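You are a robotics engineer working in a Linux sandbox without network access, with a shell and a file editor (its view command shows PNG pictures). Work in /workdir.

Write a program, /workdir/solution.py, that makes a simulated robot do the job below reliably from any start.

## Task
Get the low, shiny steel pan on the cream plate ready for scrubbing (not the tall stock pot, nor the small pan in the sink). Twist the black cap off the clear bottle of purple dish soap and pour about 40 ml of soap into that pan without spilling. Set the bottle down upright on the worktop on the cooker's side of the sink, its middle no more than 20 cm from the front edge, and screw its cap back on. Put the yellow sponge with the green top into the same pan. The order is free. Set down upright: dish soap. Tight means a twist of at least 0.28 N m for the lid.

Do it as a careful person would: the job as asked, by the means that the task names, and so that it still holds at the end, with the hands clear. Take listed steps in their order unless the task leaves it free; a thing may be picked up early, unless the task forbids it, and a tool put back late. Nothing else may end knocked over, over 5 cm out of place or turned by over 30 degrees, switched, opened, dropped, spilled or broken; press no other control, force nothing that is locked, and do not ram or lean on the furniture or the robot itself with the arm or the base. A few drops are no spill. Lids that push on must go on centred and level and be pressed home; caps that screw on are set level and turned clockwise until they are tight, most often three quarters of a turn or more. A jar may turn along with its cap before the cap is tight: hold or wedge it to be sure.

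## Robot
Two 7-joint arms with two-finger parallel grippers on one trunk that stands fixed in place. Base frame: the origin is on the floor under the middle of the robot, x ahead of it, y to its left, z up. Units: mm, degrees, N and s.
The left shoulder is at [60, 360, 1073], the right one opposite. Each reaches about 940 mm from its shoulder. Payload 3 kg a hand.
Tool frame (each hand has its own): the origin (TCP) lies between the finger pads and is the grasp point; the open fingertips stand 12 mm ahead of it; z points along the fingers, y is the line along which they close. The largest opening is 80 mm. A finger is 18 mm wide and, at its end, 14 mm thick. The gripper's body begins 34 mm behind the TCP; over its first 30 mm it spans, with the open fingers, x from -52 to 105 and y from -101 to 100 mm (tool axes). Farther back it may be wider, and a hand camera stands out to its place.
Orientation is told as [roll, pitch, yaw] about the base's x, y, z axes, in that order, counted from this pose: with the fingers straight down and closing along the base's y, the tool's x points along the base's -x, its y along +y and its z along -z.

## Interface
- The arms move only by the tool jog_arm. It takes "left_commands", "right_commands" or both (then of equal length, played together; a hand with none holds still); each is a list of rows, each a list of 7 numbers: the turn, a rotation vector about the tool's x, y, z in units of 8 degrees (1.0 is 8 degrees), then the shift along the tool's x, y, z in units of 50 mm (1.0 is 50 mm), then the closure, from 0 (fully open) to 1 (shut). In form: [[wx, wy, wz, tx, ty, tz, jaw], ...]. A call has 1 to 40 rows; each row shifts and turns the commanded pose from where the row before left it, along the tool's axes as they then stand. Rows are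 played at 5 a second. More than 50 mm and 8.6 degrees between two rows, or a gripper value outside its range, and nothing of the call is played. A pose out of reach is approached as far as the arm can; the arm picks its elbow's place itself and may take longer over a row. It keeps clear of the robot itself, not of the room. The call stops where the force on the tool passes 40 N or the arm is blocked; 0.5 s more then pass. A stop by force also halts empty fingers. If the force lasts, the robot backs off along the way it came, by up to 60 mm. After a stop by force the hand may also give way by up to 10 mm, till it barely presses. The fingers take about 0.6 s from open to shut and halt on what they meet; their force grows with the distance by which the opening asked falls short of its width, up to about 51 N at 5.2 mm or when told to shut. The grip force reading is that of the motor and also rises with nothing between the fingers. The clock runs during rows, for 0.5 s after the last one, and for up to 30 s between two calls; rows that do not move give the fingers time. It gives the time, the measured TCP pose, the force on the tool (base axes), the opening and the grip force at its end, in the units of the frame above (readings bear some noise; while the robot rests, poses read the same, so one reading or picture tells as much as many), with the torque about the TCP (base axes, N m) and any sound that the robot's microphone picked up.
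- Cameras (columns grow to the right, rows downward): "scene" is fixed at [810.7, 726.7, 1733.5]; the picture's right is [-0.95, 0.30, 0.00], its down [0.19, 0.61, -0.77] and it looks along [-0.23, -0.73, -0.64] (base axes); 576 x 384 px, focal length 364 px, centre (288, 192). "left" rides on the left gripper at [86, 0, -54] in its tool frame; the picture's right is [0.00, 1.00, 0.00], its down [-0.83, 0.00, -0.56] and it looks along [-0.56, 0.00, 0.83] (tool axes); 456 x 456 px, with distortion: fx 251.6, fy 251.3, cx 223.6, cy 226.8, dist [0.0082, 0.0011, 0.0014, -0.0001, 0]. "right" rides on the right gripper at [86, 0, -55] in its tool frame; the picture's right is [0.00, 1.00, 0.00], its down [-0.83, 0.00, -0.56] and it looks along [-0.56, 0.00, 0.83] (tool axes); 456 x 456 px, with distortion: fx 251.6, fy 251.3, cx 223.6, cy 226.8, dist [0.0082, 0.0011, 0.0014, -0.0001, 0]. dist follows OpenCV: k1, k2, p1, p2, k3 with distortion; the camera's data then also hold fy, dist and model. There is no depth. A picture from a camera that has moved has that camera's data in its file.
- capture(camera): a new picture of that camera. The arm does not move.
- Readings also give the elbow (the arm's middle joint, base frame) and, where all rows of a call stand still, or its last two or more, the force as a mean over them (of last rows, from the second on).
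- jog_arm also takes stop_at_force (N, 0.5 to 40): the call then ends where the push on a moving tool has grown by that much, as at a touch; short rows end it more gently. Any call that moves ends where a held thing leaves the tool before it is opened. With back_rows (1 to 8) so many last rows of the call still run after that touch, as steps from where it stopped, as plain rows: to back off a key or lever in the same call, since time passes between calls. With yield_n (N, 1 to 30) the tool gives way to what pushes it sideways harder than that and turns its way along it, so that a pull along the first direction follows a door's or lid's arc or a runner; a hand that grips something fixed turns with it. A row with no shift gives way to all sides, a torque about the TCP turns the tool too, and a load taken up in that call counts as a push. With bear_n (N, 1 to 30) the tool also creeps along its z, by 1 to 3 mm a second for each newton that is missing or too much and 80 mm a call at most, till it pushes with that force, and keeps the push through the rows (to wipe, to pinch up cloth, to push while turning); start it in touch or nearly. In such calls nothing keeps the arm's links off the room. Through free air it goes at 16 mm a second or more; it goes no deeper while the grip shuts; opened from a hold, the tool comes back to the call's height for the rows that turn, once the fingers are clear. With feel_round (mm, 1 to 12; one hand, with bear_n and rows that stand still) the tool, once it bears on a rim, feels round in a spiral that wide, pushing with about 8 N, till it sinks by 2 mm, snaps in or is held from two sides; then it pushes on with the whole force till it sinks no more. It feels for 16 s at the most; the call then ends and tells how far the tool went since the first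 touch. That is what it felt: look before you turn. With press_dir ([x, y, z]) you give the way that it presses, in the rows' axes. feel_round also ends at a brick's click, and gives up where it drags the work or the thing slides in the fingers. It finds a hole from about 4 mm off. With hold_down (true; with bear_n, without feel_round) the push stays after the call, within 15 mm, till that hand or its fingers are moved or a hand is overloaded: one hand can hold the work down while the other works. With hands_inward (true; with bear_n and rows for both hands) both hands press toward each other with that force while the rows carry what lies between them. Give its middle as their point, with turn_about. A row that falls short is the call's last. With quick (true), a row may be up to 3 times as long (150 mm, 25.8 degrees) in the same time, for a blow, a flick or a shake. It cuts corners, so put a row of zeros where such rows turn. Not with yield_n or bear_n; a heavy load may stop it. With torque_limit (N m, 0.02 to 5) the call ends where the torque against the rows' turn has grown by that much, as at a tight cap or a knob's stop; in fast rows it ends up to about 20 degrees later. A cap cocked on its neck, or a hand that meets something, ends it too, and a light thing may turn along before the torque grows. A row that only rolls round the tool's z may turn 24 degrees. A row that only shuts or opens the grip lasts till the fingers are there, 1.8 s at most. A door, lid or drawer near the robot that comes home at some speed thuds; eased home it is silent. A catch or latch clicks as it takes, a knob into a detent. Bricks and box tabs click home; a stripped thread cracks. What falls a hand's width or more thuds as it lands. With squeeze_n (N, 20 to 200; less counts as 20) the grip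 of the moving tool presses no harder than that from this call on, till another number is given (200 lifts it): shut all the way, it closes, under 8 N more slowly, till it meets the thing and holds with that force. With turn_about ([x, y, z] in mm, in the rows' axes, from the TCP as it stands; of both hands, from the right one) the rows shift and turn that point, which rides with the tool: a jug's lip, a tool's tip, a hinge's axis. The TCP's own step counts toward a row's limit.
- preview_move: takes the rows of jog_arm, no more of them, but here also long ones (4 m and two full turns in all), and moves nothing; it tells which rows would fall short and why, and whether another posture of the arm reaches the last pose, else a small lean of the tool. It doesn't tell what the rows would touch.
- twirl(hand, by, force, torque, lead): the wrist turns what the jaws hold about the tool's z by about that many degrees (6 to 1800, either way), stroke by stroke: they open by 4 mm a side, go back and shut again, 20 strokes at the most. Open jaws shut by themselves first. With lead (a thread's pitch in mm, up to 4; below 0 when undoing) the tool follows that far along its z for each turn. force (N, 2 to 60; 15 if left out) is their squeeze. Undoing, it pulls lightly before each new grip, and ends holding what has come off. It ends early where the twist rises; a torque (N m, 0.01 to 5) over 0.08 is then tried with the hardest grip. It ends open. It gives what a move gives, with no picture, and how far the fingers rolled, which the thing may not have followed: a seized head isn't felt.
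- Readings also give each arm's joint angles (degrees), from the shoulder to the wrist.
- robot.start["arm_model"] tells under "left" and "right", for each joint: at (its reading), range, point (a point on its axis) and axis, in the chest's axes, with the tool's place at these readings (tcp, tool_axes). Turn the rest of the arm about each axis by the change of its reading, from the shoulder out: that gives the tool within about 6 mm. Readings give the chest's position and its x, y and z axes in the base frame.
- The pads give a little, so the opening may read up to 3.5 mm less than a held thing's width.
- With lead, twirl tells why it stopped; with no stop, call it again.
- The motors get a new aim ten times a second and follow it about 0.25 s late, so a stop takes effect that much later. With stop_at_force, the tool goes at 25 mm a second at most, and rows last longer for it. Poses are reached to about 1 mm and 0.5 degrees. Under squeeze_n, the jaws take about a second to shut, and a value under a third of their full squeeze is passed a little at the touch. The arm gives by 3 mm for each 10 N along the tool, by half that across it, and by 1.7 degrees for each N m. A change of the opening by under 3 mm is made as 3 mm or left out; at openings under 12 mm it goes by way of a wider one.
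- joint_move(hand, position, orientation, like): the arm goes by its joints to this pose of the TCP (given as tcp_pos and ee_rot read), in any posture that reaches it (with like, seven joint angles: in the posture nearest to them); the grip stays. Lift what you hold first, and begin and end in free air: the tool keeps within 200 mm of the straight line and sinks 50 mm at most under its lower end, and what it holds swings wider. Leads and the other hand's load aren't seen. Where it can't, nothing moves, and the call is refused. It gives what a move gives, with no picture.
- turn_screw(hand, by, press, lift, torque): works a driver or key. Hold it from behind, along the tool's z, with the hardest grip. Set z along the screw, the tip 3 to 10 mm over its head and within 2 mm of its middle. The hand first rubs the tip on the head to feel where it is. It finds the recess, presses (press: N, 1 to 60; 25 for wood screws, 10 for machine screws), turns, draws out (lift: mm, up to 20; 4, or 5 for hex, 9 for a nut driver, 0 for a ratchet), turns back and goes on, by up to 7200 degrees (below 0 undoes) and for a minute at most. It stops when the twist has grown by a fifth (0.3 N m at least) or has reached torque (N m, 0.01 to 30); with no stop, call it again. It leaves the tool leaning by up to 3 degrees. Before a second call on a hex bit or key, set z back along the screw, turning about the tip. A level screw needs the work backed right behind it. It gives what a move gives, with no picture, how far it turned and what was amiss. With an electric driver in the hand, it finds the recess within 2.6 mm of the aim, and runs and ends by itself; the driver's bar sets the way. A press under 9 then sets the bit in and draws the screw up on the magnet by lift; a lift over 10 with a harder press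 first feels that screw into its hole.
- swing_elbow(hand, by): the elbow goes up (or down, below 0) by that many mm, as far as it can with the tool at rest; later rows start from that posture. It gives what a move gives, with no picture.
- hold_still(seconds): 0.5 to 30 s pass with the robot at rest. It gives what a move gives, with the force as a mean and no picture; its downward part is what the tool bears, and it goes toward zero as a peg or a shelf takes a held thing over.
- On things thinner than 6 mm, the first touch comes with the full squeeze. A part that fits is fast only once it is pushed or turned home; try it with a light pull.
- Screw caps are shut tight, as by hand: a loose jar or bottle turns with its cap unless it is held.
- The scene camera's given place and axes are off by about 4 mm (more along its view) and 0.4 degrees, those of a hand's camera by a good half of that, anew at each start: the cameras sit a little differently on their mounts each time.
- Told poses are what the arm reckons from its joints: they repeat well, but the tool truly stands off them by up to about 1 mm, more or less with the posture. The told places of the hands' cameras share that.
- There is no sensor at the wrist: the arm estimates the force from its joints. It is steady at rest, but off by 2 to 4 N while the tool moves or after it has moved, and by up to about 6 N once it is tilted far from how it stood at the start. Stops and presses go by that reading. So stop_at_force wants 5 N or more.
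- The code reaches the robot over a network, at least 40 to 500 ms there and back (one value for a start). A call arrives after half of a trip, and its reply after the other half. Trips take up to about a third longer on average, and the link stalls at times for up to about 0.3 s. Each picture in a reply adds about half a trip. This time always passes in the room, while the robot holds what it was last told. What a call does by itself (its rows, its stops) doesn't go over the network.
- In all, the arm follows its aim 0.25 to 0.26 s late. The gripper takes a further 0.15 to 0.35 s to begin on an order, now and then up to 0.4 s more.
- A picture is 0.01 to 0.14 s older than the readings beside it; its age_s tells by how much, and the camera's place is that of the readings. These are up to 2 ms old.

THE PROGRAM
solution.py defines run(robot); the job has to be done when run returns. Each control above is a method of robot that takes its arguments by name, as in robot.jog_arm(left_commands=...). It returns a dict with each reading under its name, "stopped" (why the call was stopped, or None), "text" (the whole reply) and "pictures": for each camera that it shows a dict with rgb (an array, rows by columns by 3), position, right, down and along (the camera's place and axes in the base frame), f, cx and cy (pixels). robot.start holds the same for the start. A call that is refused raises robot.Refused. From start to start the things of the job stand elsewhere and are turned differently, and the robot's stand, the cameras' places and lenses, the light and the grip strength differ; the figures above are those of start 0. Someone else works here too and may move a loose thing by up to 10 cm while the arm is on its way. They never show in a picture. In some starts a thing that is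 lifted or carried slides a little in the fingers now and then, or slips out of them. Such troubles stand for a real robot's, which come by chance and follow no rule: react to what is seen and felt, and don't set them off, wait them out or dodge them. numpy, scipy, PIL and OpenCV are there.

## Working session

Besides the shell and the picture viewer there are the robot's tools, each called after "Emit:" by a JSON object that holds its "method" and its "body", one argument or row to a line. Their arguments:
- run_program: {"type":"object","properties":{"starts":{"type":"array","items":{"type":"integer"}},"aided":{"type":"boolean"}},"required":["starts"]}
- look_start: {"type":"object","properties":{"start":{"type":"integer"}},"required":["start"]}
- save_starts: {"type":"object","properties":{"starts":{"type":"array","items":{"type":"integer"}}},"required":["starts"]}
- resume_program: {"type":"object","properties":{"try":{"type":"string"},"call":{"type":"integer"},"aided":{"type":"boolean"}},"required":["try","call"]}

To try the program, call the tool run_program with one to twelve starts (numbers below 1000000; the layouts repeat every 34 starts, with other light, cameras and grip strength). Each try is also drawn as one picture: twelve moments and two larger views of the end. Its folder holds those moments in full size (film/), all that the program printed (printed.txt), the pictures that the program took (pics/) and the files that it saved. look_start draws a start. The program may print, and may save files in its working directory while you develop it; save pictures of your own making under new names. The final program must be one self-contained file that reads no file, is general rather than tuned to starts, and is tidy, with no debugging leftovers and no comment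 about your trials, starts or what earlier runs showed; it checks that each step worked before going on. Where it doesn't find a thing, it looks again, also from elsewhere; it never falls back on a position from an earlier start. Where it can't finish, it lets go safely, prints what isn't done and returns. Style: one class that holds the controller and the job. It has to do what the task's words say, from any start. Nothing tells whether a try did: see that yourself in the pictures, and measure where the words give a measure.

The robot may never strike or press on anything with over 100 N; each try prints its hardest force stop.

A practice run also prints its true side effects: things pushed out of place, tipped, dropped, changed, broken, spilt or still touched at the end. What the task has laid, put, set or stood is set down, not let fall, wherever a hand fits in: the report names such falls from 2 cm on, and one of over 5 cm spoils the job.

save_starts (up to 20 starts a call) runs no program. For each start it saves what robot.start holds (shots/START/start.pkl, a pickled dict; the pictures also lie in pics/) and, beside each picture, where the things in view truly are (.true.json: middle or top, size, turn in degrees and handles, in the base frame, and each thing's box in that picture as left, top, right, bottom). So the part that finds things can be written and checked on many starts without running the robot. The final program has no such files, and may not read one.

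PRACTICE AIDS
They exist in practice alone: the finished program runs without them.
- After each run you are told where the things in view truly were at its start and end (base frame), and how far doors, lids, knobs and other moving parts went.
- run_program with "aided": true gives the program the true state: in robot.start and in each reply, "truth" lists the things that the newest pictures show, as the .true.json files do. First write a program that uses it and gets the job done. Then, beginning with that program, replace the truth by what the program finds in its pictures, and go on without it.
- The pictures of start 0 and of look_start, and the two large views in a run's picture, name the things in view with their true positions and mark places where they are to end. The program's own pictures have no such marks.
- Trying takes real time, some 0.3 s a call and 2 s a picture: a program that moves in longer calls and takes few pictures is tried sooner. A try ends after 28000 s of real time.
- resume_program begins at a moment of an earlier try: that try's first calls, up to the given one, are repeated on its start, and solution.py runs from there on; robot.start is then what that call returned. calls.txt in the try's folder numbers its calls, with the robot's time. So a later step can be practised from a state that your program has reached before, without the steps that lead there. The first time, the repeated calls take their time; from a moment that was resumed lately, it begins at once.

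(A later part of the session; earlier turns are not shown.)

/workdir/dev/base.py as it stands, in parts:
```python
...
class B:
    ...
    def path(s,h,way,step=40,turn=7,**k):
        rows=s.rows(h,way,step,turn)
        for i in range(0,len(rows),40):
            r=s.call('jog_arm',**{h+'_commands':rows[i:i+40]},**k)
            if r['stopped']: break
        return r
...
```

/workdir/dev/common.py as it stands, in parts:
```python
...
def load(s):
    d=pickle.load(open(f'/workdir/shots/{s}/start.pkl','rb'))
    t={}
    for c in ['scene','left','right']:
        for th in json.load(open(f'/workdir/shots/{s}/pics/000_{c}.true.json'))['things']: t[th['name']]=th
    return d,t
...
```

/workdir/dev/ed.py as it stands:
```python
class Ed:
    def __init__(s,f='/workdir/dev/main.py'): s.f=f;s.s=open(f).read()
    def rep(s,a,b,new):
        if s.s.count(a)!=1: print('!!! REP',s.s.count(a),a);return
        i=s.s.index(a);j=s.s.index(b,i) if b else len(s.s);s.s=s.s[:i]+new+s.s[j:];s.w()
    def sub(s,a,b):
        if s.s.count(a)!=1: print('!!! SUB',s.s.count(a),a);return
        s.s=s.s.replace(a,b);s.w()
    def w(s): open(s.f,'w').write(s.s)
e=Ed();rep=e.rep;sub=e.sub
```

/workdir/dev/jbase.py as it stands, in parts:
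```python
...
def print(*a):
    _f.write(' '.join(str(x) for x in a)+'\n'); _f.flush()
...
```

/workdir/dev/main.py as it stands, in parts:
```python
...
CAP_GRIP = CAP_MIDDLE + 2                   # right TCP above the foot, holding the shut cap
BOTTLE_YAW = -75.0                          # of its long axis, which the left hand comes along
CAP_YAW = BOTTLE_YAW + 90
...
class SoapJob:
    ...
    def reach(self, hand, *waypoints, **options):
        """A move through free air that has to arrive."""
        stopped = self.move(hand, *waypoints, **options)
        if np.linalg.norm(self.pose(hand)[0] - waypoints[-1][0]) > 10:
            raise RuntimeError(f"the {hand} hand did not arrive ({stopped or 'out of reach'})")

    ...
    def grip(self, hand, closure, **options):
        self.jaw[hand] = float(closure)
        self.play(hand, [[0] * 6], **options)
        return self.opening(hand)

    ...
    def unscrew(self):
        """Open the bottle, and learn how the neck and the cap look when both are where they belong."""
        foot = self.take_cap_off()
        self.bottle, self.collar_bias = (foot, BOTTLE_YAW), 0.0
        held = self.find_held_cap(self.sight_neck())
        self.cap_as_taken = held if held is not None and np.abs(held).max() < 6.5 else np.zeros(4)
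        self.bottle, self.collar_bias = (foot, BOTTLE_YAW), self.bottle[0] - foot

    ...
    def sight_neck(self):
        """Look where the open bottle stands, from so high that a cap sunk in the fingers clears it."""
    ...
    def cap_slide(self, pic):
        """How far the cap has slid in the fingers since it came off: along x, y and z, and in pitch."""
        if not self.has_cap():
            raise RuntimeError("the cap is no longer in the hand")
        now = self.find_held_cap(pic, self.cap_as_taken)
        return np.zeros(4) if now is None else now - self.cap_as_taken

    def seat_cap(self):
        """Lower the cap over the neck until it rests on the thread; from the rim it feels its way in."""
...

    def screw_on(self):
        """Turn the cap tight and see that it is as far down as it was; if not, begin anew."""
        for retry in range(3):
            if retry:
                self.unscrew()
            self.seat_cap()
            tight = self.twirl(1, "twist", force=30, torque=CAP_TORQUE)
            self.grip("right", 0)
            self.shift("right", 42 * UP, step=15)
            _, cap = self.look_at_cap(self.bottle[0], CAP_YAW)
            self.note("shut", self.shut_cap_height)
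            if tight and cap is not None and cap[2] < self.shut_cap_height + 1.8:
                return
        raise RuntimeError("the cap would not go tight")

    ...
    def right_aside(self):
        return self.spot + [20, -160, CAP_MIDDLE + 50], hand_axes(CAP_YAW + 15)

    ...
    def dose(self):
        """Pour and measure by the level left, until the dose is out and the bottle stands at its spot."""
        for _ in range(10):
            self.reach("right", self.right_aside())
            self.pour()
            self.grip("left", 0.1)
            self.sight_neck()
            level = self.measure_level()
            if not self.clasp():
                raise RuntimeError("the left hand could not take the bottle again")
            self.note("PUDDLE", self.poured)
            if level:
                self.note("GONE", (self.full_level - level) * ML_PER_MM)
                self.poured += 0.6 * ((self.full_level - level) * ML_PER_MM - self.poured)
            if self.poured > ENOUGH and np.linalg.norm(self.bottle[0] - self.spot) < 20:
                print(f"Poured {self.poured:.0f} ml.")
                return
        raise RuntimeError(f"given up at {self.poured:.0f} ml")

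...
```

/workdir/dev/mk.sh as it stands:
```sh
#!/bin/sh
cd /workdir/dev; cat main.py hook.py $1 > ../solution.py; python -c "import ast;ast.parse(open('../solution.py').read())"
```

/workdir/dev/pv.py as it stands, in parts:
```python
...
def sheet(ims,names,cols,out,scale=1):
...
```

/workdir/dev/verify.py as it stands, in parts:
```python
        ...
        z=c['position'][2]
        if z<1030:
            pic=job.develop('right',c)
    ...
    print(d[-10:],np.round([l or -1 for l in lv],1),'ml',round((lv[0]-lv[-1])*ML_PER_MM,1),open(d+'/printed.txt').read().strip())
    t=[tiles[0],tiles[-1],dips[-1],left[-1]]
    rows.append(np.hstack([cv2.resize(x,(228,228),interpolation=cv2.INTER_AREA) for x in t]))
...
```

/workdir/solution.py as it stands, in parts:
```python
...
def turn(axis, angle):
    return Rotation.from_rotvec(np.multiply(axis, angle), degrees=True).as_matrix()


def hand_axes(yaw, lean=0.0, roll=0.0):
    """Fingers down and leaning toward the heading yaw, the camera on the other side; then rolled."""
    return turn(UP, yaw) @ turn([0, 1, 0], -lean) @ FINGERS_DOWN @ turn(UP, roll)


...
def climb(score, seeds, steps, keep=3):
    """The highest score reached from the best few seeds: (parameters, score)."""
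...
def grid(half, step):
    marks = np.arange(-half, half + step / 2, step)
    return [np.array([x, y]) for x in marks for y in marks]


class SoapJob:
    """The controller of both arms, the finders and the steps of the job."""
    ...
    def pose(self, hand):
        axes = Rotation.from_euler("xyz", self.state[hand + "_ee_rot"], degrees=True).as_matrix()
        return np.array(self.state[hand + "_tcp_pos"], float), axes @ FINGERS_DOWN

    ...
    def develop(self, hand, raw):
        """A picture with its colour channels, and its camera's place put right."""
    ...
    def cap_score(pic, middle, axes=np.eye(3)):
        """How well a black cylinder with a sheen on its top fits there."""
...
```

View /workdir/dev/look_a.png

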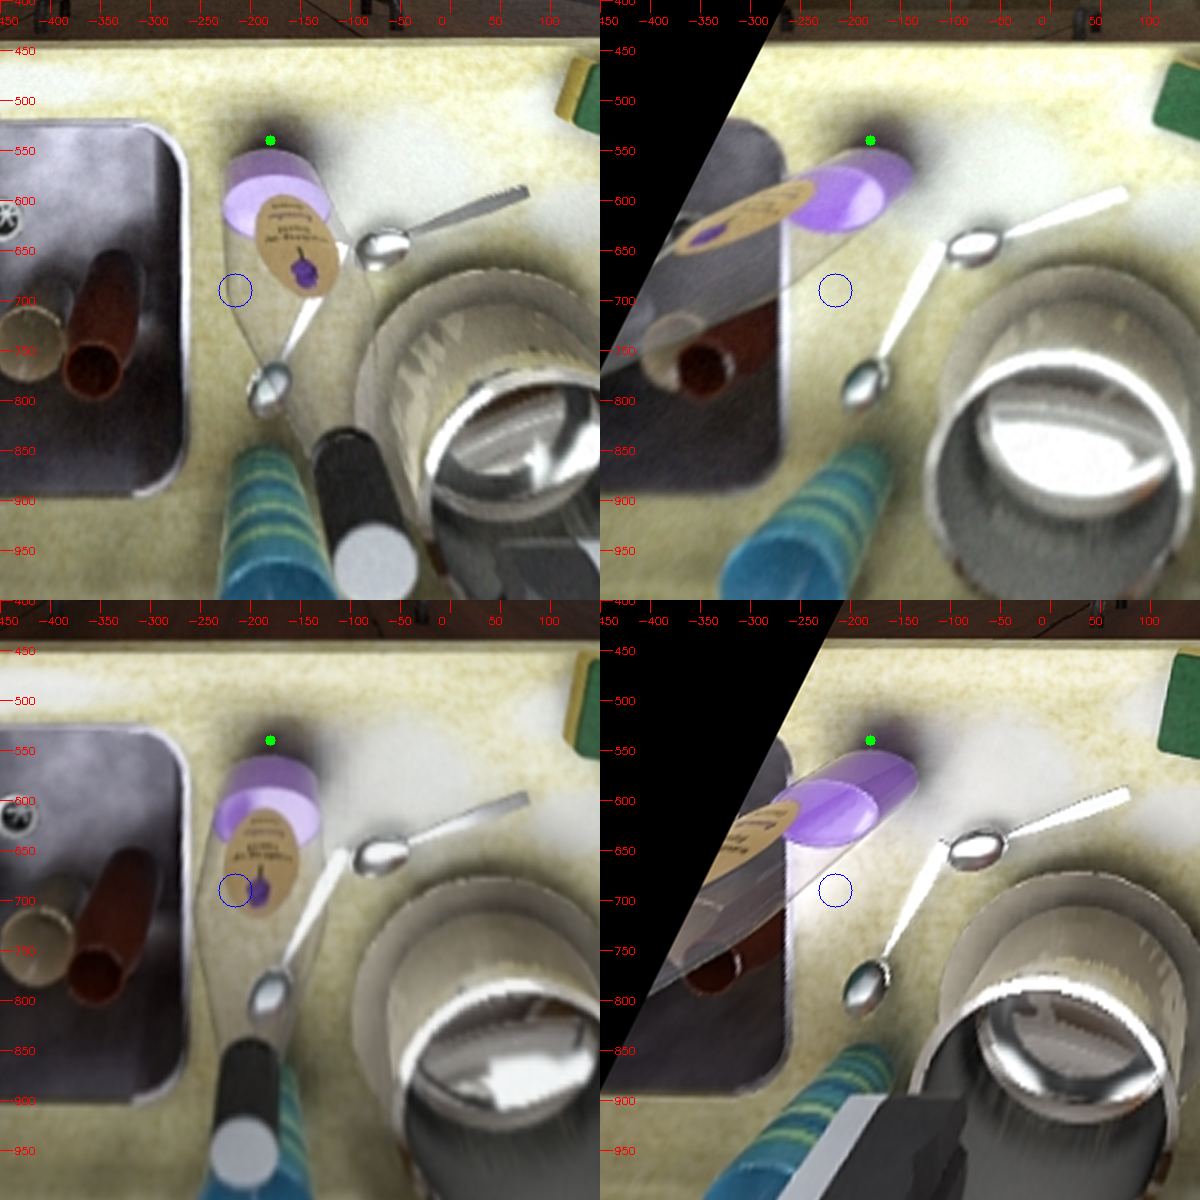

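Emit:
{"method": "run_program", "body": {
  "starts": [83349,84574,85800,86991,88217,89409,90636,91863,93055,94280,95505]
}}

```text
start 83349: the program ran to its end; ended at 282 s after 119 calls; force stops 0; side effects: none; picture: runs/047_start83349/film.png
truly, at the start (base frame, mm): dish soap bottle middle [580.0, -180.0, 1051.0], turned -90.0 degrees; steel pan middle [795.0, 37.0, 956.0], turned -90.0 degrees; sink bench top [560.0, 80.0, 900.0], turned -90.0 degrees; sponge middle [510.0, 260.0, 916.0]; lid middle [580.0, -180.0, 1189.0], turned -90.0 degrees
truly, at the end (base frame, mm): dish soap bottle middle [541.0, -181.0, 1051.0], turned -71.0 degrees; steel pan middle [795.0, 37.0, 956.0], turned -90.0 degrees; sink bench top [560.0, 80.0, 900.0], turned -90.0 degrees; sponge middle [777.0, 39.0, 930.0]; lid middle [541.0, -181.0, 1190.0], turned -156.0 degrees; spoon middle [625.0, -10.0, 904.0], turned -70.0 degrees; stock pot middle [810.0, 328.0, 1047.0], turned -46.0 degrees; dinner plate middle [793.0, 34.0, 912.0], turned -90.0 degrees; dinner plate middle [795.0, 302.0, 919.0], turned -90.0 degrees; dinner plate middle [795.0, 302.0, 912.0], turned -90.0 degrees
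truly, parts that move: cold tap turns from 0 (shut) to 90 (open) degrees: 0 at the start, 0 to 0 on the way, 0 at the end
Poured 37 ml.

start 84574: the program ran to its end; ended at 277 s after 128 calls; force stops 0; side effects: none; picture: runs/047_start84574/film.png
truly, at the start (base frame, mm): dish soap bottle middle [630.0, -230.0, 1051.0], turned -90.0 degrees; steel pan middle [845.0, -13.0, 956.0], turned -90.0 degrees; sink bench top [610.0, 30.0, 900.0], turned -90.0 degrees; sponge middle [546.0, 290.0, 916.0]; lid middle [630.0, -230.0, 1189.0], turned -90.0 degrees
truly, at the end (base frame, mm): dish soap bottle middle [586.0, -235.0, 1051.0], turned -79.0 degrees; steel pan middle [845.0, -13.0, 956.0], turned -90.0 degrees; sink bench top [610.0, 30.0, 900.0], turned -90.0 degrees; sponge middle [836.0, -7.0, 931.0]; lid middle [586.0, -235.0, 1190.0], turned -165.0 degrees; stock pot middle [860.0, 278.0, 1047.0], turned -46.0 degrees; spoon middle [675.0, -60.0, 904.0], turned -70.0 degrees; dinner plate middle [843.0, -16.0, 912.0], turned -90.0 degrees; dinner plate middle [845.0, 252.0, 919.0], turned -90.0 degrees; dinner plate middle [845.0, 252.0, 912.0], turned -90.0 degrees
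truly, parts that move: cold tap turns from 0 (shut) to 90 (open) degrees: 0 at the start, 0 to 0 on the way, 0 at the end; tap spout turns from -70 (shut) to 70 (open) degrees: 22 at the start, 22 to 22 on the way, 22 at the end; sink window lock turns from 0 (shut) to 90 (open) degrees: 0 at the start, 0 to 0 on the way, 0 at the end
Poured 42 ml.

start 85800: the program ran to its end; ended at 320 s after 151 calls; force stops 0; side effects: sponge was let fall 2 cm into its place; picture: runs/047_start85800/film.png
truly, at the start (base frame, mm): dish soap bottle middle [630.0, -130.0, 1051.0], turned -90.0 degrees; steel pan middle [845.0, 87.0, 956.0], turned -90.0 degrees; sink bench top [610.0, 130.0, 900.0], turned -90.0 degrees; sponge middle [548.0, 139.0, 916.0]; lid middle [630.0, -130.0, 1189.0], turned -90.0 degrees
truly, at the end (base frame, mm): dish soap bottle middle [588.0, -133.0, 1051.0], turned -74.0 degrees; steel pan middle [845.0, 87.0, 956.0], turned -90.0 degrees; sink bench top [610.0, 130.0, 900.0], turned -90.0 degrees; sponge middle [836.0, 92.0, 931.0]; lid middle [588.0, -133.0, 1190.0], turned -162.0 degrees; spoon middle [675.0, 40.0, 904.0], turned -70.0 degrees; stock pot middle [860.0, 378.0, 1047.0], turned -46.0 degrees; dinner plate middle [843.0, 84.0, 912.0], turned -90.0 degrees; dinner plate middle [845.0, 352.0, 919.0], turned -90.0 degrees; dinner plate middle [845.0, 352.0, 912.0], turned -90.0 degrees
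truly, parts that move: cold tap turns from 0 (shut) to 90 (open) degrees: 0 at the start, 0 to 0 on the way, 0 at the end; tap spout turns from -70 (shut) to 70 (open) degrees: 22 at the start, 22 to 22 on the way, 22 at the end; sink window lock turns from 0 (shut) to 90 (open) degrees: 0 at the start, 0 to 0 on the way, 0 at the end
Poured 39 ml.

start 86991: the program ran to its end; ended at 307 s after 139 calls; force stops 0; side effects: none; picture: runs/047_start86991/film.png
truly, at the start (base frame, mm): dish soap bottle middle [580.0, -130.0, 1051.0], turned -90.0 degrees; steel pan middle [795.0, 87.0, 956.0], turned -90.0 degrees; sink bench top [560.0, 130.0, 900.0], turned -90.0 degrees; sponge middle [498.0, 174.0, 916.0]; lid middle [580.0, -130.0, 1189.0], turned -90.0 degrees
truly, at the end (base frame, mm): dish soap bottle middle [540.0, -137.0, 1051.0], turned -78.0 degrees; steel pan middle [795.0, 87.0, 956.0], turned -90.0 degrees; sink bench top [560.0, 130.0, 900.0], turned -90.0 degrees; sponge middle [783.0, 90.0, 930.0]; lid middle [540.0, -137.0, 1190.0], turned -154.0 degrees; spoon middle [625.0, 40.0, 904.0], turned -70.0 degrees; stock pot middle [810.0, 378.0, 1047.0], turned -46.0 degrees; dinner plate middle [793.0, 84.0, 912.0], turned -90.0 degrees; dinner plate middle [795.0, 352.0, 919.0], turned -90.0 degrees; dinner plate middle [795.0, 352.0, 912.0], turned -90.0 degrees
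truly, parts that move: cold tap turns from 0 (shut) to 90 (open) degrees: 0 at the start, 0 to 0 on the way, 0 at the end; tap spout turns from -70 (shut) to 70 (open) degrees: 22 at the start, 22 to 22 on the way, 22 at the end; sink window lock turns from 0 (shut) to 90 (open) degrees: 0 at the start, 0 to 0 on the way, 0 at the end; pot cupboard door turns from 0 (shut) to 100 (open) degrees: 0 at the start, 0 to 0 on the way, 0 at the end
Poured 43 ml.

start 88217: the program ran to its end; ended at 280 s after 120 calls; force stops 0; side effects: none; picture: runs/047_start88217/film.png
truly, at the start (base frame, mm): dish soap bottle middle [630.0, -130.0, 1051.0], turned -90.0 degrees; steel pan middle [845.0, 87.0, 956.0], turned -90.0 degrees; sink bench top [610.0, 130.0, 900.0], turned -90.0 degrees; sponge middle [549.0, 43.0, 916.0]; lid middle [630.0, -130.0, 1189.0], turned -90.0 degrees
truly, at the end (base frame, mm): dish soap bottle middle [583.0, -136.0, 1051.0], turned -75.0 degrees; steel pan middle [845.0, 87.0, 956.0], turned -90.0 degrees; sink bench top [610.0, 130.0, 900.0], turned -90.0 degrees; sponge middle [826.0, 92.0, 930.0]; lid middle [583.0, -136.0, 1189.0], turned -163.0 degrees; spoon middle [675.0, 40.0, 904.0], turned -70.0 degrees; stock pot middle [860.0, 378.0, 1047.0], turned -46.0 degrees; dinner plate middle [843.0, 84.0, 912.0], turned -90.0 degrees; dinner plate middle [845.0, 352.0, 919.0], turned -90.0 degrees; dinner plate middle [845.0, 352.0, 912.0], turned -90.0 degrees
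truly, parts that move: cold tap turns from 0 (shut) to 90 (open) degrees: 0 at the start, 0 to 0 on the way, 0 at the end; tap spout turns from -70 (shut) to 70 (open) degrees: 22 at the start, 22 to 22 on the way, 22 at the end; sink window lock turns from 0 (shut) to 90 (open) degrees: 0 at the start, 0 to 0 on the way, 0 at the end
Poured 37 ml.

start 89409: the program ran to its end; ended at 278 s after 127 calls; force stops 0; side effects: none; picture: runs/047_start89409/film.png
truly, at the start (base frame, mm): dish soap bottle middle [662.0, -177.0, 1051.0], turned 104.0 degrees; steel pan middle [895.0, 37.0, 956.0], turned -90.0 degrees; sink bench top [660.0, 80.0, 900.0], turned -90.0 degrees; sponge middle [602.0, -21.0, 916.0]; lid middle [662.0, -177.0, 1189.0], turned 104.0 degrees
truly, at the end (base frame, mm): dish soap bottle middle [631.0, -185.0, 1051.0], turned 108.0 degrees; steel pan middle [895.0, 37.0, 956.0], turned -90.0 degrees; sink bench top [660.0, 80.0, 900.0], turned -90.0 degrees; sponge middle [890.0, 40.0, 931.0]; lid middle [631.0, -185.0, 1190.0], turned 23.0 degrees; spoon middle [725.0, -10.0, 904.0], turned -70.0 degrees; stock pot middle [910.0, 328.0, 1047.0], turned -46.0 degrees; dinner plate middle [893.0, 34.0, 912.0], turned -90.0 degrees; dinner plate middle [895.0, 302.0, 919.0], turned -90.0 degrees; dinner plate middle [895.0, 302.0, 912.0], turned -90.0 degrees
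truly, parts that move: cold tap turns from 0 (shut) to 90 (open) degrees: 0 at the start, 0 to 0 on the way, 0 at the end; tap spout turns from -70 (shut) to 70 (open) degrees: 22 at the start, 22 to 22 on the way, 22 at the end; sink window lock turns from 0 (shut) to 90 (open) degrees: 0 at the start, 0 to 0 on the way, 0 at the end
Poured 43 ml.

start 90636: the program ran to its end; ended at 315 s after 144 calls; force stops 0; side effects: none; picture: runs/047_start90636/film.png
truly, at the start (base frame, mm): dish soap bottle middle [630.0, -180.0, 1051.0], turned -90.0 degrees; steel pan middle [845.0, 37.0, 956.0], turned -90.0 degrees; sink bench top [610.0, 80.0, 900.0], turned -90.0 degrees; sponge middle [574.0, 49.0, 916.0]; lid middle [630.0, -180.0, 1189.0], turned -90.0 degrees
truly, at the end (base frame, mm): dish soap bottle middle [588.0, -188.0, 1051.0], turned -73.0 degrees; steel pan middle [845.0, 37.0, 956.0], turned -90.0 degrees; sink bench top [610.0, 80.0, 900.0], turned -90.0 degrees; sponge middle [829.0, 43.0, 930.0]; lid middle [588.0, -188.0, 1190.0], turned -161.0 degrees; spoon middle [675.0, -10.0, 904.0], turned -70.0 degrees; stock pot middle [860.0, 328.0, 1047.0], turned -46.0 degrees; dinner plate middle [843.0, 34.0, 912.0], turned -90.0 degrees; dinner plate middle [845.0, 302.0, 919.0], turned -90.0 degrees; dinner plate middle [845.0, 302.0, 912.0], turned -90.0 degrees
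truly, parts that move: cold tap turns from 0 (shut) to 90 (open) degrees: 0 at the start, 0 to 0 on the way, 0 at the end
Poured 40 ml.

start 91863: the program ran to its end; ended at 291 s after 130 calls; force stops 0; side effects: sponge was let fall 2 cm into its place; picture: runs/047_start91863/film.png
truly, at the start (base frame, mm): dish soap bottle middle [680.0, -180.0, 1051.0], turned -90.0 degrees; steel pan middle [895.0, 37.0, 956.0], turned -90.0 degrees; sink bench top [660.0, 80.0, 900.0], turned -90.0 degrees; sponge middle [609.0, 338.0, 916.0]; lid middle [680.0, -180.0, 1189.0], turned -90.0 degrees
truly, at the end (base frame, mm): dish soap bottle middle [636.0, -187.0, 1051.0], turned -74.0 degrees; steel pan middle [895.0, 37.0, 956.0], turned -90.0 degrees; sink bench top [660.0, 80.0, 900.0], turned -90.0 degrees; sponge middle [895.0, 39.0, 931.0]; lid middle [636.0, -187.0, 1190.0], turned -155.0 degrees; spoon middle [725.0, -10.0, 904.0], turned -70.0 degrees; stock pot middle [910.0, 328.0, 1047.0], turned -46.0 degrees; dinner plate middle [893.0, 34.0, 912.0], turned -90.0 degrees; dinner plate middle [895.0, 302.0, 919.0], turned -90.0 degrees; dinner plate middle [895.0, 302.0, 912.0], turned -90.0 degrees
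truly, parts that move: cold tap turns from 0 (shut) to 90 (open) degrees: 0 at the start, 0 to 0 on the way, 0 at the end; back right ring dial turns from 0 (shut) to 210 (open) degrees: 0 at the start, 0 to 0 on the way, 0 at the end
Poured 40 ml.

start 93055: the program ran to its end; ended at 310 s after 152 calls; force stops 0; side effects: none; picture: runs/047_start93055/film.png
truly, at the start (base frame, mm): dish soap bottle middle [680.0, -130.0, 1051.0], turned -90.0 degrees; steel pan middle [895.0, 87.0, 956.0], turned -90.0 degrees; sink bench top [660.0, 130.0, 900.0], turned -90.0 degrees; sponge middle [620.0, 232.0, 916.0]; lid middle [680.0, -130.0, 1189.0], turned -90.0 degrees
truly, at the end (base frame, mm): dish soap bottle middle [633.0, -135.0, 1051.0], turned -75.0 degrees; steel pan middle [895.0, 87.0, 956.0], turned -90.0 degrees; sink bench top [660.0, 130.0, 900.0], turned -90.0 degrees; sponge middle [876.0, 94.0, 930.0]; lid middle [633.0, -135.0, 1190.0], turned -162.0 degrees; spoon middle [725.0, 40.0, 904.0], turned -70.0 degrees; stock pot middle [910.0, 378.0, 1047.0], turned -46.0 degrees; dinner plate middle [893.0, 84.0, 912.0], turned -90.0 degrees; dinner plate middle [895.0, 352.0, 919.0], turned -90.0 degrees; dinner plate middle [895.0, 352.0, 912.0], turned -90.0 degrees
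truly, parts that move: cold tap turns from 0 (shut) to 90 (open) degrees: 0 at the start, 0 to 0 on the way, 0 at the end; tap spout turns from -70 (shut) to 70 (open) degrees: 22 at the start, 22 to 22 on the way, 22 at the end; sink window lock turns from 0 (shut) to 90 (open) degrees: 0 at the start, 0 to 0 on the way, 0 at the end
Poured 42 ml.

start 94280: the program ran to its end; ended at 302 s after 144 calls; force stops 0; side effects: none; picture: runs/047_start94280/film.png
truly, at the start (base frame, mm): dish soap bottle middle [630.0, -180.0, 1051.0], turned -90.0 degrees; steel pan middle [845.0, 37.0, 956.0], turned -90.0 degrees; sink bench top [610.0, 80.0, 900.0], turned -90.0 degrees; sponge middle [564.0, 195.0, 916.0]; lid middle [630.0, -180.0, 1189.0], turned -90.0 degrees
truly, at the end (base frame, mm): dish soap bottle middle [586.0, -185.0, 1051.0], turned -74.0 degrees; steel pan middle [845.0, 37.0, 956.0], turned -90.0 degrees; sink bench top [610.0, 80.0, 900.0], turned -90.0 degrees; sponge middle [826.0, 41.0, 930.0]; lid middle [586.0, -185.0, 1190.0], turned -156.0 degrees; spoon middle [675.0, -10.0, 904.0], turned -70.0 degrees; stock pot middle [860.0, 328.0, 1047.0], turned -46.0 degrees; dinner plate middle [843.0, 34.0, 912.0], turned -90.0 degrees; dinner plate middle [845.0, 302.0, 919.0], turned -90.0 degrees; dinner plate middle [845.0, 302.0, 912.0], turned -90.0 degrees
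truly, parts that move: cold tap turns from 0 (shut) to 90 (open) degrees: 0 at the start, 0 to 0 on the way, 0 at the end
Poured 42 ml.

start 95505: the program ran to its end; ended at 297 s after 127 calls; force stops 0; side effects: none; picture: runs/047_start95505/film.png
truly, at the start (base frame, mm): dish soap bottle middle [630.0, -230.0, 1051.0], turned -90.0 degrees; steel pan middle [845.0, -13.0, 956.0], turned -90.0 degrees; sink bench top [610.0, 30.0, 900.0], turned -90.0 degrees; sponge middle [545.0, 163.0, 916.0]; lid middle [630.0, -230.0, 1189.0], turned -90.0 degrees
truly, at the end (base frame, mm): dish soap bottle middle [588.0, -235.0, 1051.0], turned -72.0 degrees; steel pan middle [845.0, -13.0, 956.0], turned -90.0 degrees; sink bench top [610.0, 30.0, 900.0], turned -90.0 degrees; sponge middle [824.0, -5.0, 930.0]; lid middle [588.0, -235.0, 1190.0], turned -154.0 degrees; stock pot middle [860.0, 278.0, 1047.0], turned -46.0 degrees; spoon middle [675.0, -60.0, 904.0], turned -70.0 degrees; dinner plate middle [843.0, -16.0, 912.0], turned -90.0 degrees; dinner plate middle [845.0, 252.0, 919.0], turned -90.0 degrees; dinner plate middle [845.0, 252.0, 912.0], turned -90.0 degrees
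truly, parts that move: cold tap turns from 0 (shut) to 90 (open) degrees: 0 at the start, 0 to 0 on the way, 0 at the end; tap spout turns from -70 (shut) to 70 (open) degrees: 22 at the start, 22 to 22 on the way, 22 at the end; sink window lock turns from 0 (shut) to 90 (open) degrees: 0 at the start, 0 to 0 on the way, 0 at the end
Poured 42 ml.
```

```bash
cd /workdir; sed -i 's/        if z<1030:/        if z<1030 and len(c["along"]):/; s/    t=\[tiles\[0\],tiles\[-1\],dips\[-1\],left\[-1\]\]/    t=[tiles[-1],dips[-1],left[-1]]/' dev/verify.py; python dev/verify.py 046 | cut -c1-150; cp dev/sheet.png dev/sheet_a.png; python dev/verify.py 047; python -c "
import cv2,numpy as np
a=cv2.imread('dev/sheet_a.png');b=cv2.imread('dev/sheet.png')
cv2.imwrite('dev/sheet_b.png',cv2.resize(np.hstack([a,b]),None,fx=.7,fy=.7,interpolation=cv2.INTER_AREA))"
```

```text
start70006 [55.7 47.4] ml 37.5 Poured 38 ml.
start71231 [54.5 45.2] ml 41.9 Poured 42 ml.
start72457 [54.9] ml 0.0 Not done: pouring the soap (the right hand did not arrive (stopped in row 5 (right hand): the held thing left the tool; the c
Not done: screwing the cap on (the cap is no longer in the hand).
start73649 [41.7 40.6 33.6] ml 37.0 Poured 38 ml.
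start74874 [54.5 45.6] ml 40.2 Poured 40 ml.
start76065 [48.1 40.8 40.6] ml 33.9 Poured 37 ml.
start77290 [41.1 31.9] ml 41.9 Poured 41 ml.
start78515 [46.6 38.4] ml 36.8 Poured 39 ml.
start79706 [44.7 37.  35.1] ml 43.5 Poured 43 ml.
start80932 [44.9 36.2] ml 39.4 Poured 38 ml.
start82157 [49.3 41.5] ml 35.1 Poured 37 ml.
start83349 [49.  40.7] ml 37.3 Poured 37 ml.
start84574 [57.2 48.2] ml 40.7 Poured 42 ml.
start85800 [43.2 43.6 43.4 34.4] ml 39.6 Poured 39 ml.
start86991 [50.3 50.2 40.1] ml 46.2 Poured 43 ml.
start88217 [43.8 35.4] ml 37.9 Poured 37 ml.
start89409 [49.7 40. ] ml 43.8 Poured 43 ml.
start90636 [46.3 39.6 37.8] ml 38.8 Poured 40 ml.
start91863 [40.9 32. ] ml 40.6 Poured 40 ml.
start93055 [41.3 32. ] ml 42.2 Poured 42 ml.
start94280 [41.8 38.9 32.3] ml 43.0 Poured 42 ml.
start95505 [53.8 45.1] ml 39.3 Poured 42 ml.
```

View /workdir/dev/sheet_b.png

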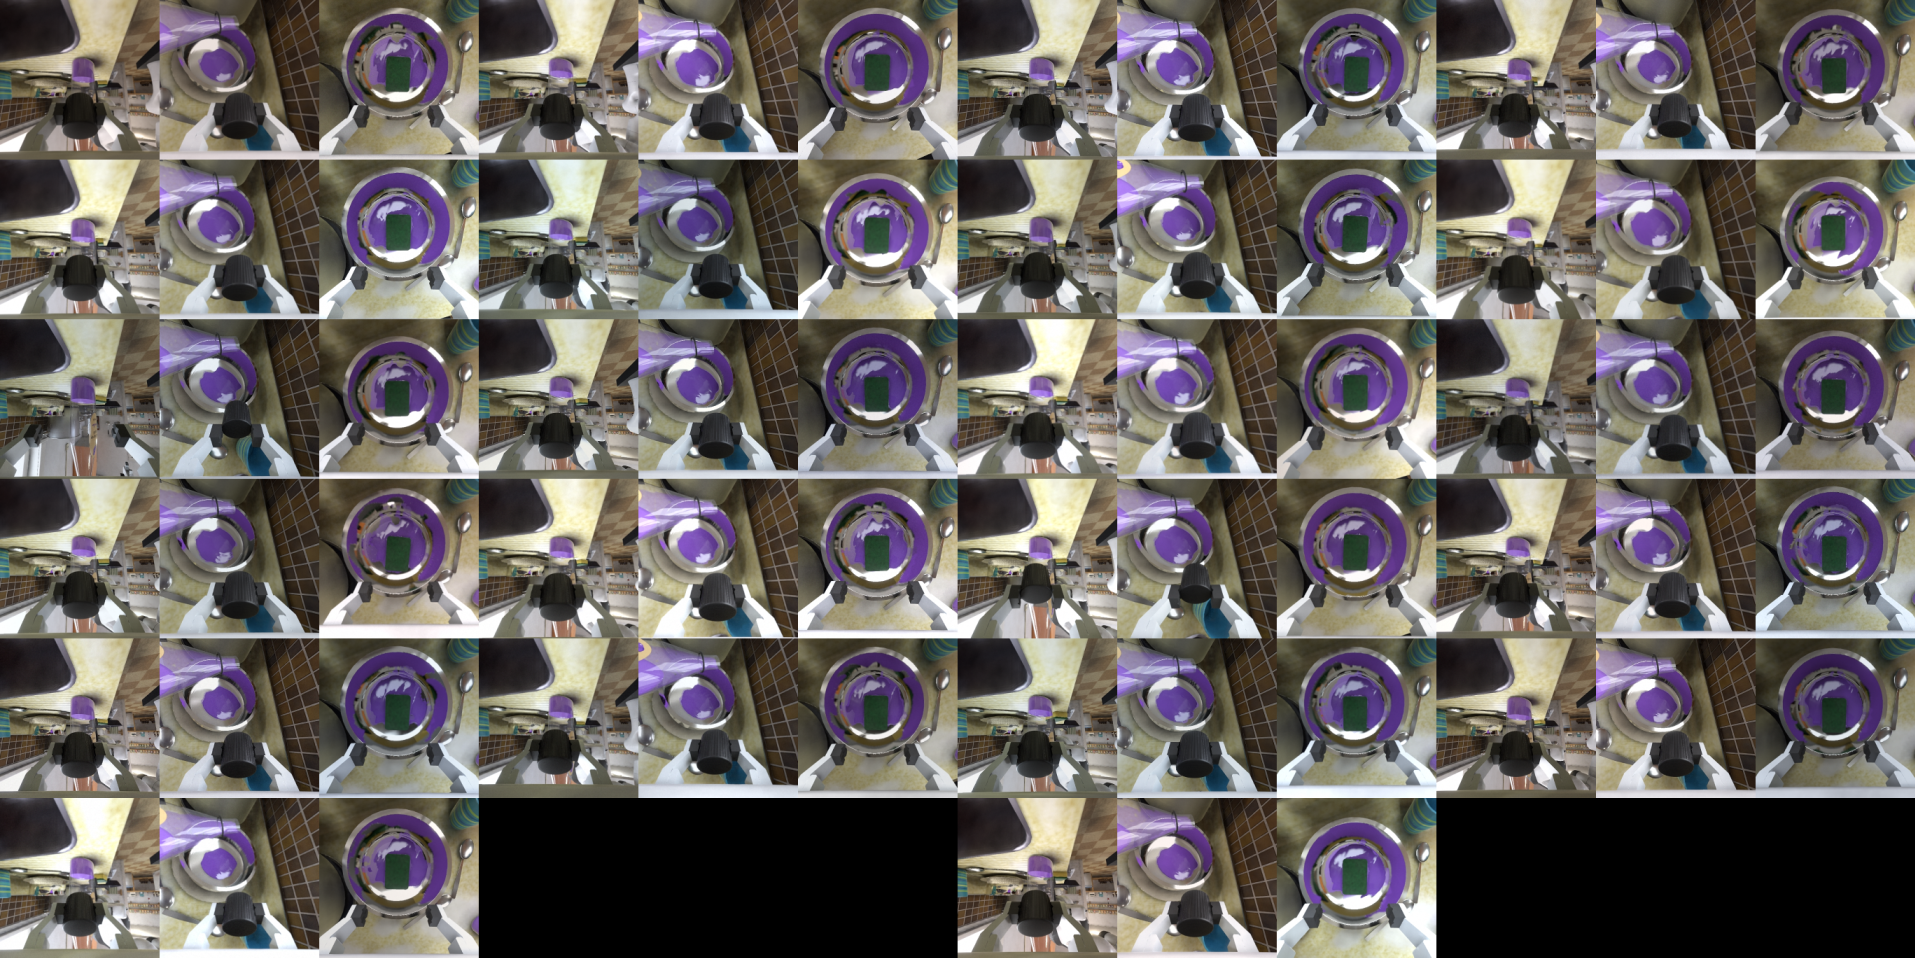

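```bash
cd /workdir && cat > dev/t30.py <<'E'
import sys,glob,json
import numpy as np,cv2
sys.path.insert(0,'/workdir')
from solution import *
from multiprocessing import Pool
np.set_printoptions(precision=1,suppress=True,linewidth=200)
def one(d):
    out=[]
    for f in sorted(glob.glob(d+'/pics/*right.json')):
        c=json.load(open(f));c['rgb']=cv2.imread(f[:-5]+'.png')[...,::-1]
        al=np.array(c['along']);z=c['position'][2]
        if not(1310<z<1322 and abs(al[2]+.825)<.02): continue
        ax=hand_axes(15)
        class R: start={'right_ee_rot':[0,0,15],'right_tcp_pos':np.array(c['position'])-ax@[86,0,-55]}
        job=SoapJob(R());pic=job.develop('right',c)
        place,axes=job.pose('right')
        def score(fit): return job.cap_score(pic, place + axes @ fit[:3], axes @ turn([0, 1, 0], 180 + fit[3]))
        fit,q=climb(score,[[x,0,z+6,p] for x,z in grid(14,2) for p in (-12,0,12)],[1,1,1,2],keep=4)
        out.append(f'{f[-14:-11]}:{fit[[0,2,3]]}{q:.2f}')
    return d[-14:]+' '+' '.join(out)
with Pool(4) as p:
    for l in p.map(one,sorted(sum([glob.glob(f'/workdir/runs/{a}_*') for a in sys.argv[1:]],[]))): print(l)
E
nproc; time python dev/t30.py 045 046 047
```

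```text
2
045_start51022 046:[-7.4  4.4 -0.1]0.44 091:[-7.6  4.2 -0.4]0.46 133:[-7.5  4.1 -0.4]0.44 141:[-6.9  5.2  0.3]0.46
045_start52283 046:[ 0.6 -0.2  1.6]0.69 102:[0.5 0.2 1.9]0.72 130:[0.5 0.4 2.1]0.72 138:[0.2 0.2 1.9]0.70
045_start53533 046:[ 1.6 -0.8  1.6]0.72 109:[ 1.2 -1.1  1.5]0.72 117:[ 1.4 -0.8  1.5]0.73
045_start54778 048:[1.  5.3 1.8]0.73 111:[0.7 4.8 1.6]0.72 119:[0.7 5.2 1.7]0.72
045_start56046 046:[-1.3  2.   0.9]0.72 111:[-1.   2.5  1.1]0.72 119:[-2.4  2.7 -0.3]0.69
045_start57318 046:[-0.6  9.   0.7]0.72 111:[2.4 7.7 1.2]0.68 119:[2.2 7.7 1.2]0.68
045_start58550 046:[-7.2  5.1 -1.2]0.57 097:[-6.   5.1  0.8]0.61 105:[-5.9  5.   0.2]0.62
045_start59836 046:[-0.2  2.6  1. ]0.73 105:[0.1 3.4 1.5]0.73 113:[-0.1  3.1  1.3]0.73
045_start61084 046:[ 3.1 -2.2  1.4]0.70 060:[ 2.9 -2.3  1.4]0.71 075:[ 2.9 -1.9  1.7]0.69 117:[ 2.9 -2.1  1.4]0.70 162:[ 2.7 -2.4  1.3]0.70 189:[ 2.2 -2.4  1.1]0.71 196:[ 2.6 -1.9  1.4]0.71
045_start62349 047:[2.2 1.1 1.9]0.71 109:[1.8 1.6 2.2]0.68 117:[2.2 1.1 1.9]0.71
045_start63604 048:[-1.   0.2  2.2]0.73 104:[-1.3  0.2  2.3]0.72 112:[-1.3  0.   2.1]0.73
045_start64849 046:[-1.5 -1.7  0.4]0.70 105:[-1.5 -1.5  0.6]0.71 113:[-1.1 -0.9  0.8]0.71
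046_start70006 060:[0.6 1.9 0.7]0.73 118:[0.3 1.8 0.7]0.76 126:[0.7 2.2 0.4]0.72
046_start71231 047:[-1.   0.2  1.6]0.72 110:[-1.8  0.7  1.2]0.70 118:[-7.6  3.1 -0.7]0.58
046_start72457 046:[ 1.6 23.4  1.3]0.79 106:[ 1.1 24.4  1.6]0.80 109:[ 8.4  4.6 10.4]0.28
046_start73649 046:[-3.4  2.4 -0.3]0.60 078:[ 2.9 -0.2  2.4]0.73 130:[0.7 1.5 1.8]0.62 138:[-3.1  3.3  0.3]0.58
046_start74874 047:[-1.9  2.5  1.5]0.68 109:[-1.6  2.5  1.5]0.70 117:[0.1 2.1 2.2]0.70
046_start76065 046:[-2.5  3.7  1.1]0.73 105:[-2.5  4.   1.2]0.72 133:[-3.   3.9  0.9]0.71 141:[-2.9  3.9  1. ]0.70
046_start77290 062:[1.6 0.8 1.3]0.71 127:[1.5 0.7 1.2]0.71 135:[1.6 1.  1.3]0.70
046_start78515 048:[-2.8  3.1  1.3]0.75 110:[-2.5  2.8  1.1]0.73 118:[-2.2  3.6  1.6]0.73
046_start79706 046:[-0.4  2.   2.2]0.72 105:[-0.7  2.   2.4]0.73 133:[-0.8  2.1  2.6]0.73 141:[-0.8  2.4  2.3]0.72
046_start80932 046:[ 2.  -1.2  1.3]0.70 105:[ 2.6 -1.4  1.5]0.72 113:[ 0.3 -0.2  0.7]0.66
046_start82157 046:[2.1 3.4 2.2]0.71 101:[2.2 3.8 2.4]0.71 109:[2.  3.6 2.3]0.71
047_start83349 046:[ 2.3 -0.4  2.1]0.72 102:[ 1.9 -0.4  2.6]0.71 110:[-1.8  0.6  0.6]0.63
047_start84574 046:[-0.1  2.7  0.1]0.74 112:[-7.2 11.7 11.4]0.50 120:[0.2 3.2 0.5]0.73
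047_start85800 046:[0.1 1.5 0.8]0.68 060:[1.9 0.9 1.4]0.70 075:[-9.4  6.  -1.8]0.48 141:[1.4 0.9 1.4]0.69 149:[0.2 2.3 1.4]0.67
047_start86991 046:[ 1.5 15.8  1. ]0.76 054:[ 2.1 15.7  1.1]0.77 122:[ 1.9 15.9  1. ]0.78 130:[ 2.1 16.5  1.3]0.78
047_start88217 046:[3.5 0.5 2. ]0.72 105:[3.4 0.6 1.9]0.73 113:[3.4 1.  2.3]0.73
047_start89409 046:[1.9 1.  1.1]0.72 109:[2.1 1.1 0.9]0.73 117:[3.2 1.3 1.9]0.74
047_start90636 046:[-1.9  4.3  2.1]0.72 105:[-1.8  4.6  2.2]0.73 133:[-2.   4.6  2.2]0.73 141:[-2.   4.8  2.3]0.72
047_start91863 046:[ 1.  -2.8  1.2]0.69 112:[ 0.8 -2.7  0.9]0.70 120:[-5.2 -0.3 -1.3]0.57
047_start93055 072:[-1.1 -0.3  0.8]0.71 139:[-1.2 -0.2  0.7]0.71 147:[-0.9  0.5  1.4]0.69
047_start94280 046:[0.2 2.3 1.8]0.72 087:[0.1 2.2 1.8]0.73 132:[-0.5  2.3  1.1]0.73 140:[-1.3  3.1  1.6]0.73
047_start95505 046:[0.5 3.2 1.6]0.72 108:[0.1 3.1 1.4]0.71 116:[-3.1  5.1  0.2]0.61
real	0m24.600s
user	0m47.923s
sys	0m0.434s
```

```bash
cd /workdir && cp dev/main.py dev/main_v2b.py && python - <<'E'
import sys; sys.path.insert(0,'dev')
from ed import *
sub('''    def screw_on(self):
''','''    def secure_cap(self):
        """Put a cap that has slid toward the fingertips back on the neck, and take it afresh."""
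        for _ in range(3):
            if self.cap_slide(self.sight_neck())[2] < CAP_SUNK:
                return
            self.seat_cap()
            self.grip("right", 0)
            self.unscrew()

    def screw_on(self):
''')
sub('''        for _ in range(10):
            self.reach("right", self.right_aside())
''','''        for _ in range(10):
            self.secure_cap()
            self.reach("right", self.right_aside())
''')
sub('''BOTTLE_YAW = -75.0 ''','''CAP_SUNK = 8.0                              # a cap that has slid further in the fingers is poorly held
BOTTLE_YAW = -75.0 ''')
E
sh dev/mk.sh; diff dev/main_v2b.py dev/main.py
```

```text
34a35
> CAP_SUNK = 8.0                              # a cap that has slid further in the fingers is poorly held
634a636,644
>     def secure_cap(self):
>         """Put a cap that has slid toward the fingertips back on the neck, and take it afresh."""
>         for _ in range(3):
>             if self.cap_slide(self.sight_neck())[2] < CAP_SUNK:
>                 return
>             self.seat_cap()
>             self.grip("right", 0)
>             self.unscrew()
> 
748a759
>             self.secure_cap()
```

Emit:
{"method": "run_program", "body": {
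  "starts": [72457,86991,33692],
  "aided": true
}}

```text
start 72457: the program ran to its end; ended at 232 s after 94 calls; force stops 0; side effects: sponge was let fall 2 cm into its place; picture: runs/048_start72457/film.png
truly, at the start (base frame, mm): dish soap bottle middle [661.0, -173.0, 1051.0], turned -101.0 degrees; steel pan middle [895.0, 37.0, 956.0], turned -90.0 degrees; sink bench top [660.0, 80.0, 900.0], turned -90.0 degrees; sponge middle [601.0, 45.0, 916.0]; lid middle [661.0, -173.0, 1189.0], turned -101.0 degrees
truly, at the end (base frame, mm): dish soap bottle middle [629.0, -186.0, 1051.0], turned -68.0 degrees; steel pan middle [895.0, 37.0, 956.0], turned -90.0 degrees; sink bench top [660.0, 80.0, 900.0], turned -90.0 degrees; sponge middle [882.0, 45.0, 931.0]; lid middle [629.0, -186.0, 1193.0], turned 112.0 degrees; spoon middle [725.0, -10.0, 904.0], turned -70.0 degrees; stock pot middle [910.0, 328.0, 1047.0], turned -46.0 degrees; dinner plate middle [893.0, 34.0, 912.0], turned -90.0 degrees; dinner plate middle [895.0, 302.0, 919.0], turned -90.0 degrees; dinner plate middle [895.0, 302.0, 912.0], turned -90.0 degrees
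truly, parts that move: cold tap turns from 0 (shut) to 90 (open) degrees: 0 at the start, 0 to 0 on the way, 0 at the end; tap spout turns from -70 (shut) to 70 (open) degrees: 22 at the start, 22 to 22 on the way, 22 at the end
Not done: pouring the soap (the cap would not come off).
Not done: screwing the cap on (the bottle's neck could not be made out).
t 231.4 calls 94 pics 21

start 86991: the program ran to its end; ended at 358 s after 164 calls; force stops 0; side effects: none; picture: runs/048_start86991/film.png
truly, at the start (base frame, mm): dish soap bottle middle [580.0, -130.0, 1051.0], turned -90.0 degrees; steel pan middle [795.0, 87.0, 956.0], turned -90.0 degrees; sink bench top [560.0, 130.0, 900.0], turned -90.0 degrees; sponge middle [498.0, 174.0, 916.0]; lid middle [580.0, -130.0, 1189.0], turned -90.0 degrees
truly, at the end (base frame, mm): dish soap bottle middle [541.0, -138.0, 1051.0], turned -74.0 degrees; steel pan middle [795.0, 87.0, 956.0], turned -90.0 degrees; sink bench top [560.0, 130.0, 900.0], turned -90.0 degrees; sponge middle [783.0, 91.0, 931.0]; lid middle [541.0, -138.0, 1189.0], turned -164.0 degrees; spoon middle [625.0, 40.0, 904.0], turned -70.0 degrees; stock pot middle [810.0, 378.0, 1047.0], turned -46.0 degrees; dinner plate middle [793.0, 84.0, 912.0], turned -90.0 degrees; dinner plate middle [795.0, 352.0, 919.0], turned -90.0 degrees; dinner plate middle [795.0, 352.0, 912.0], turned -90.0 degrees
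truly, parts that move: cold tap turns from 0 (shut) to 90 (open) degrees: 0 at the start, 0 to 0 on the way, 0 at the end; tap spout turns from -70 (shut) to 70 (open) degrees: 22 at the start, 22 to 22 on the way, 22 at the end; sink window lock turns from 0 (shut) to 90 (open) degrees: 0 at the start, 0 to 0 on the way, 0 at the end; pot cupboard door turns from 0 (shut) to 100 (open) degrees: 0 at the start, 0 to 0 on the way, 0 at the end
Poured 42 ml.
t 357.4 calls 164 pics 39

start 33692: the program ran to its end; ended at 275 s after 127 calls; force stops 0; side effects: none; picture: runs/048_start33692/film.png
truly, at the start (base frame, mm): dish soap bottle middle [630.0, -180.0, 1051.0], turned -90.0 degrees; steel pan middle [845.0, 37.0, 956.0], turned -90.0 degrees; sink bench top [610.0, 80.0, 900.0], turned -90.0 degrees; sponge middle [564.0, 195.0, 916.0]; lid middle [630.0, -180.0, 1189.0], turned -90.0 degrees
truly, at the end (base frame, mm): dish soap bottle middle [586.0, -187.0, 1051.0], turned -74.0 degrees; steel pan middle [845.0, 37.0, 956.0], turned -90.0 degrees; sink bench top [610.0, 80.0, 900.0], turned -90.0 degrees; sponge middle [832.0, 43.0, 931.0]; lid middle [586.0, -187.0, 1190.0], turned -153.0 degrees; spoon middle [675.0, -10.0, 904.0], turned -70.0 degrees; stock pot middle [860.0, 328.0, 1047.0], turned -46.0 degrees; dinner plate middle [843.0, 34.0, 912.0], turned -90.0 degrees; dinner plate middle [845.0, 302.0, 919.0], turned -90.0 degrees; dinner plate middle [845.0, 302.0, 912.0], turned -90.0 degrees
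truly, parts that move: cold tap turns from 0 (shut) to 90 (open) degrees: 0 at the start, 0 to 0 on the way, 0 at the end; tap spout turns from -70 (shut) to 70 (open) degrees: 22 at the start, 22 to 22 on the way, 22 at the end; sink window lock turns from 0 (shut) to 90 (open) degrees: 0 at the start, 0 to 0 on the way, 0 at the end
Poured 42 ml.
t 274.9 calls 127 pics 31
```

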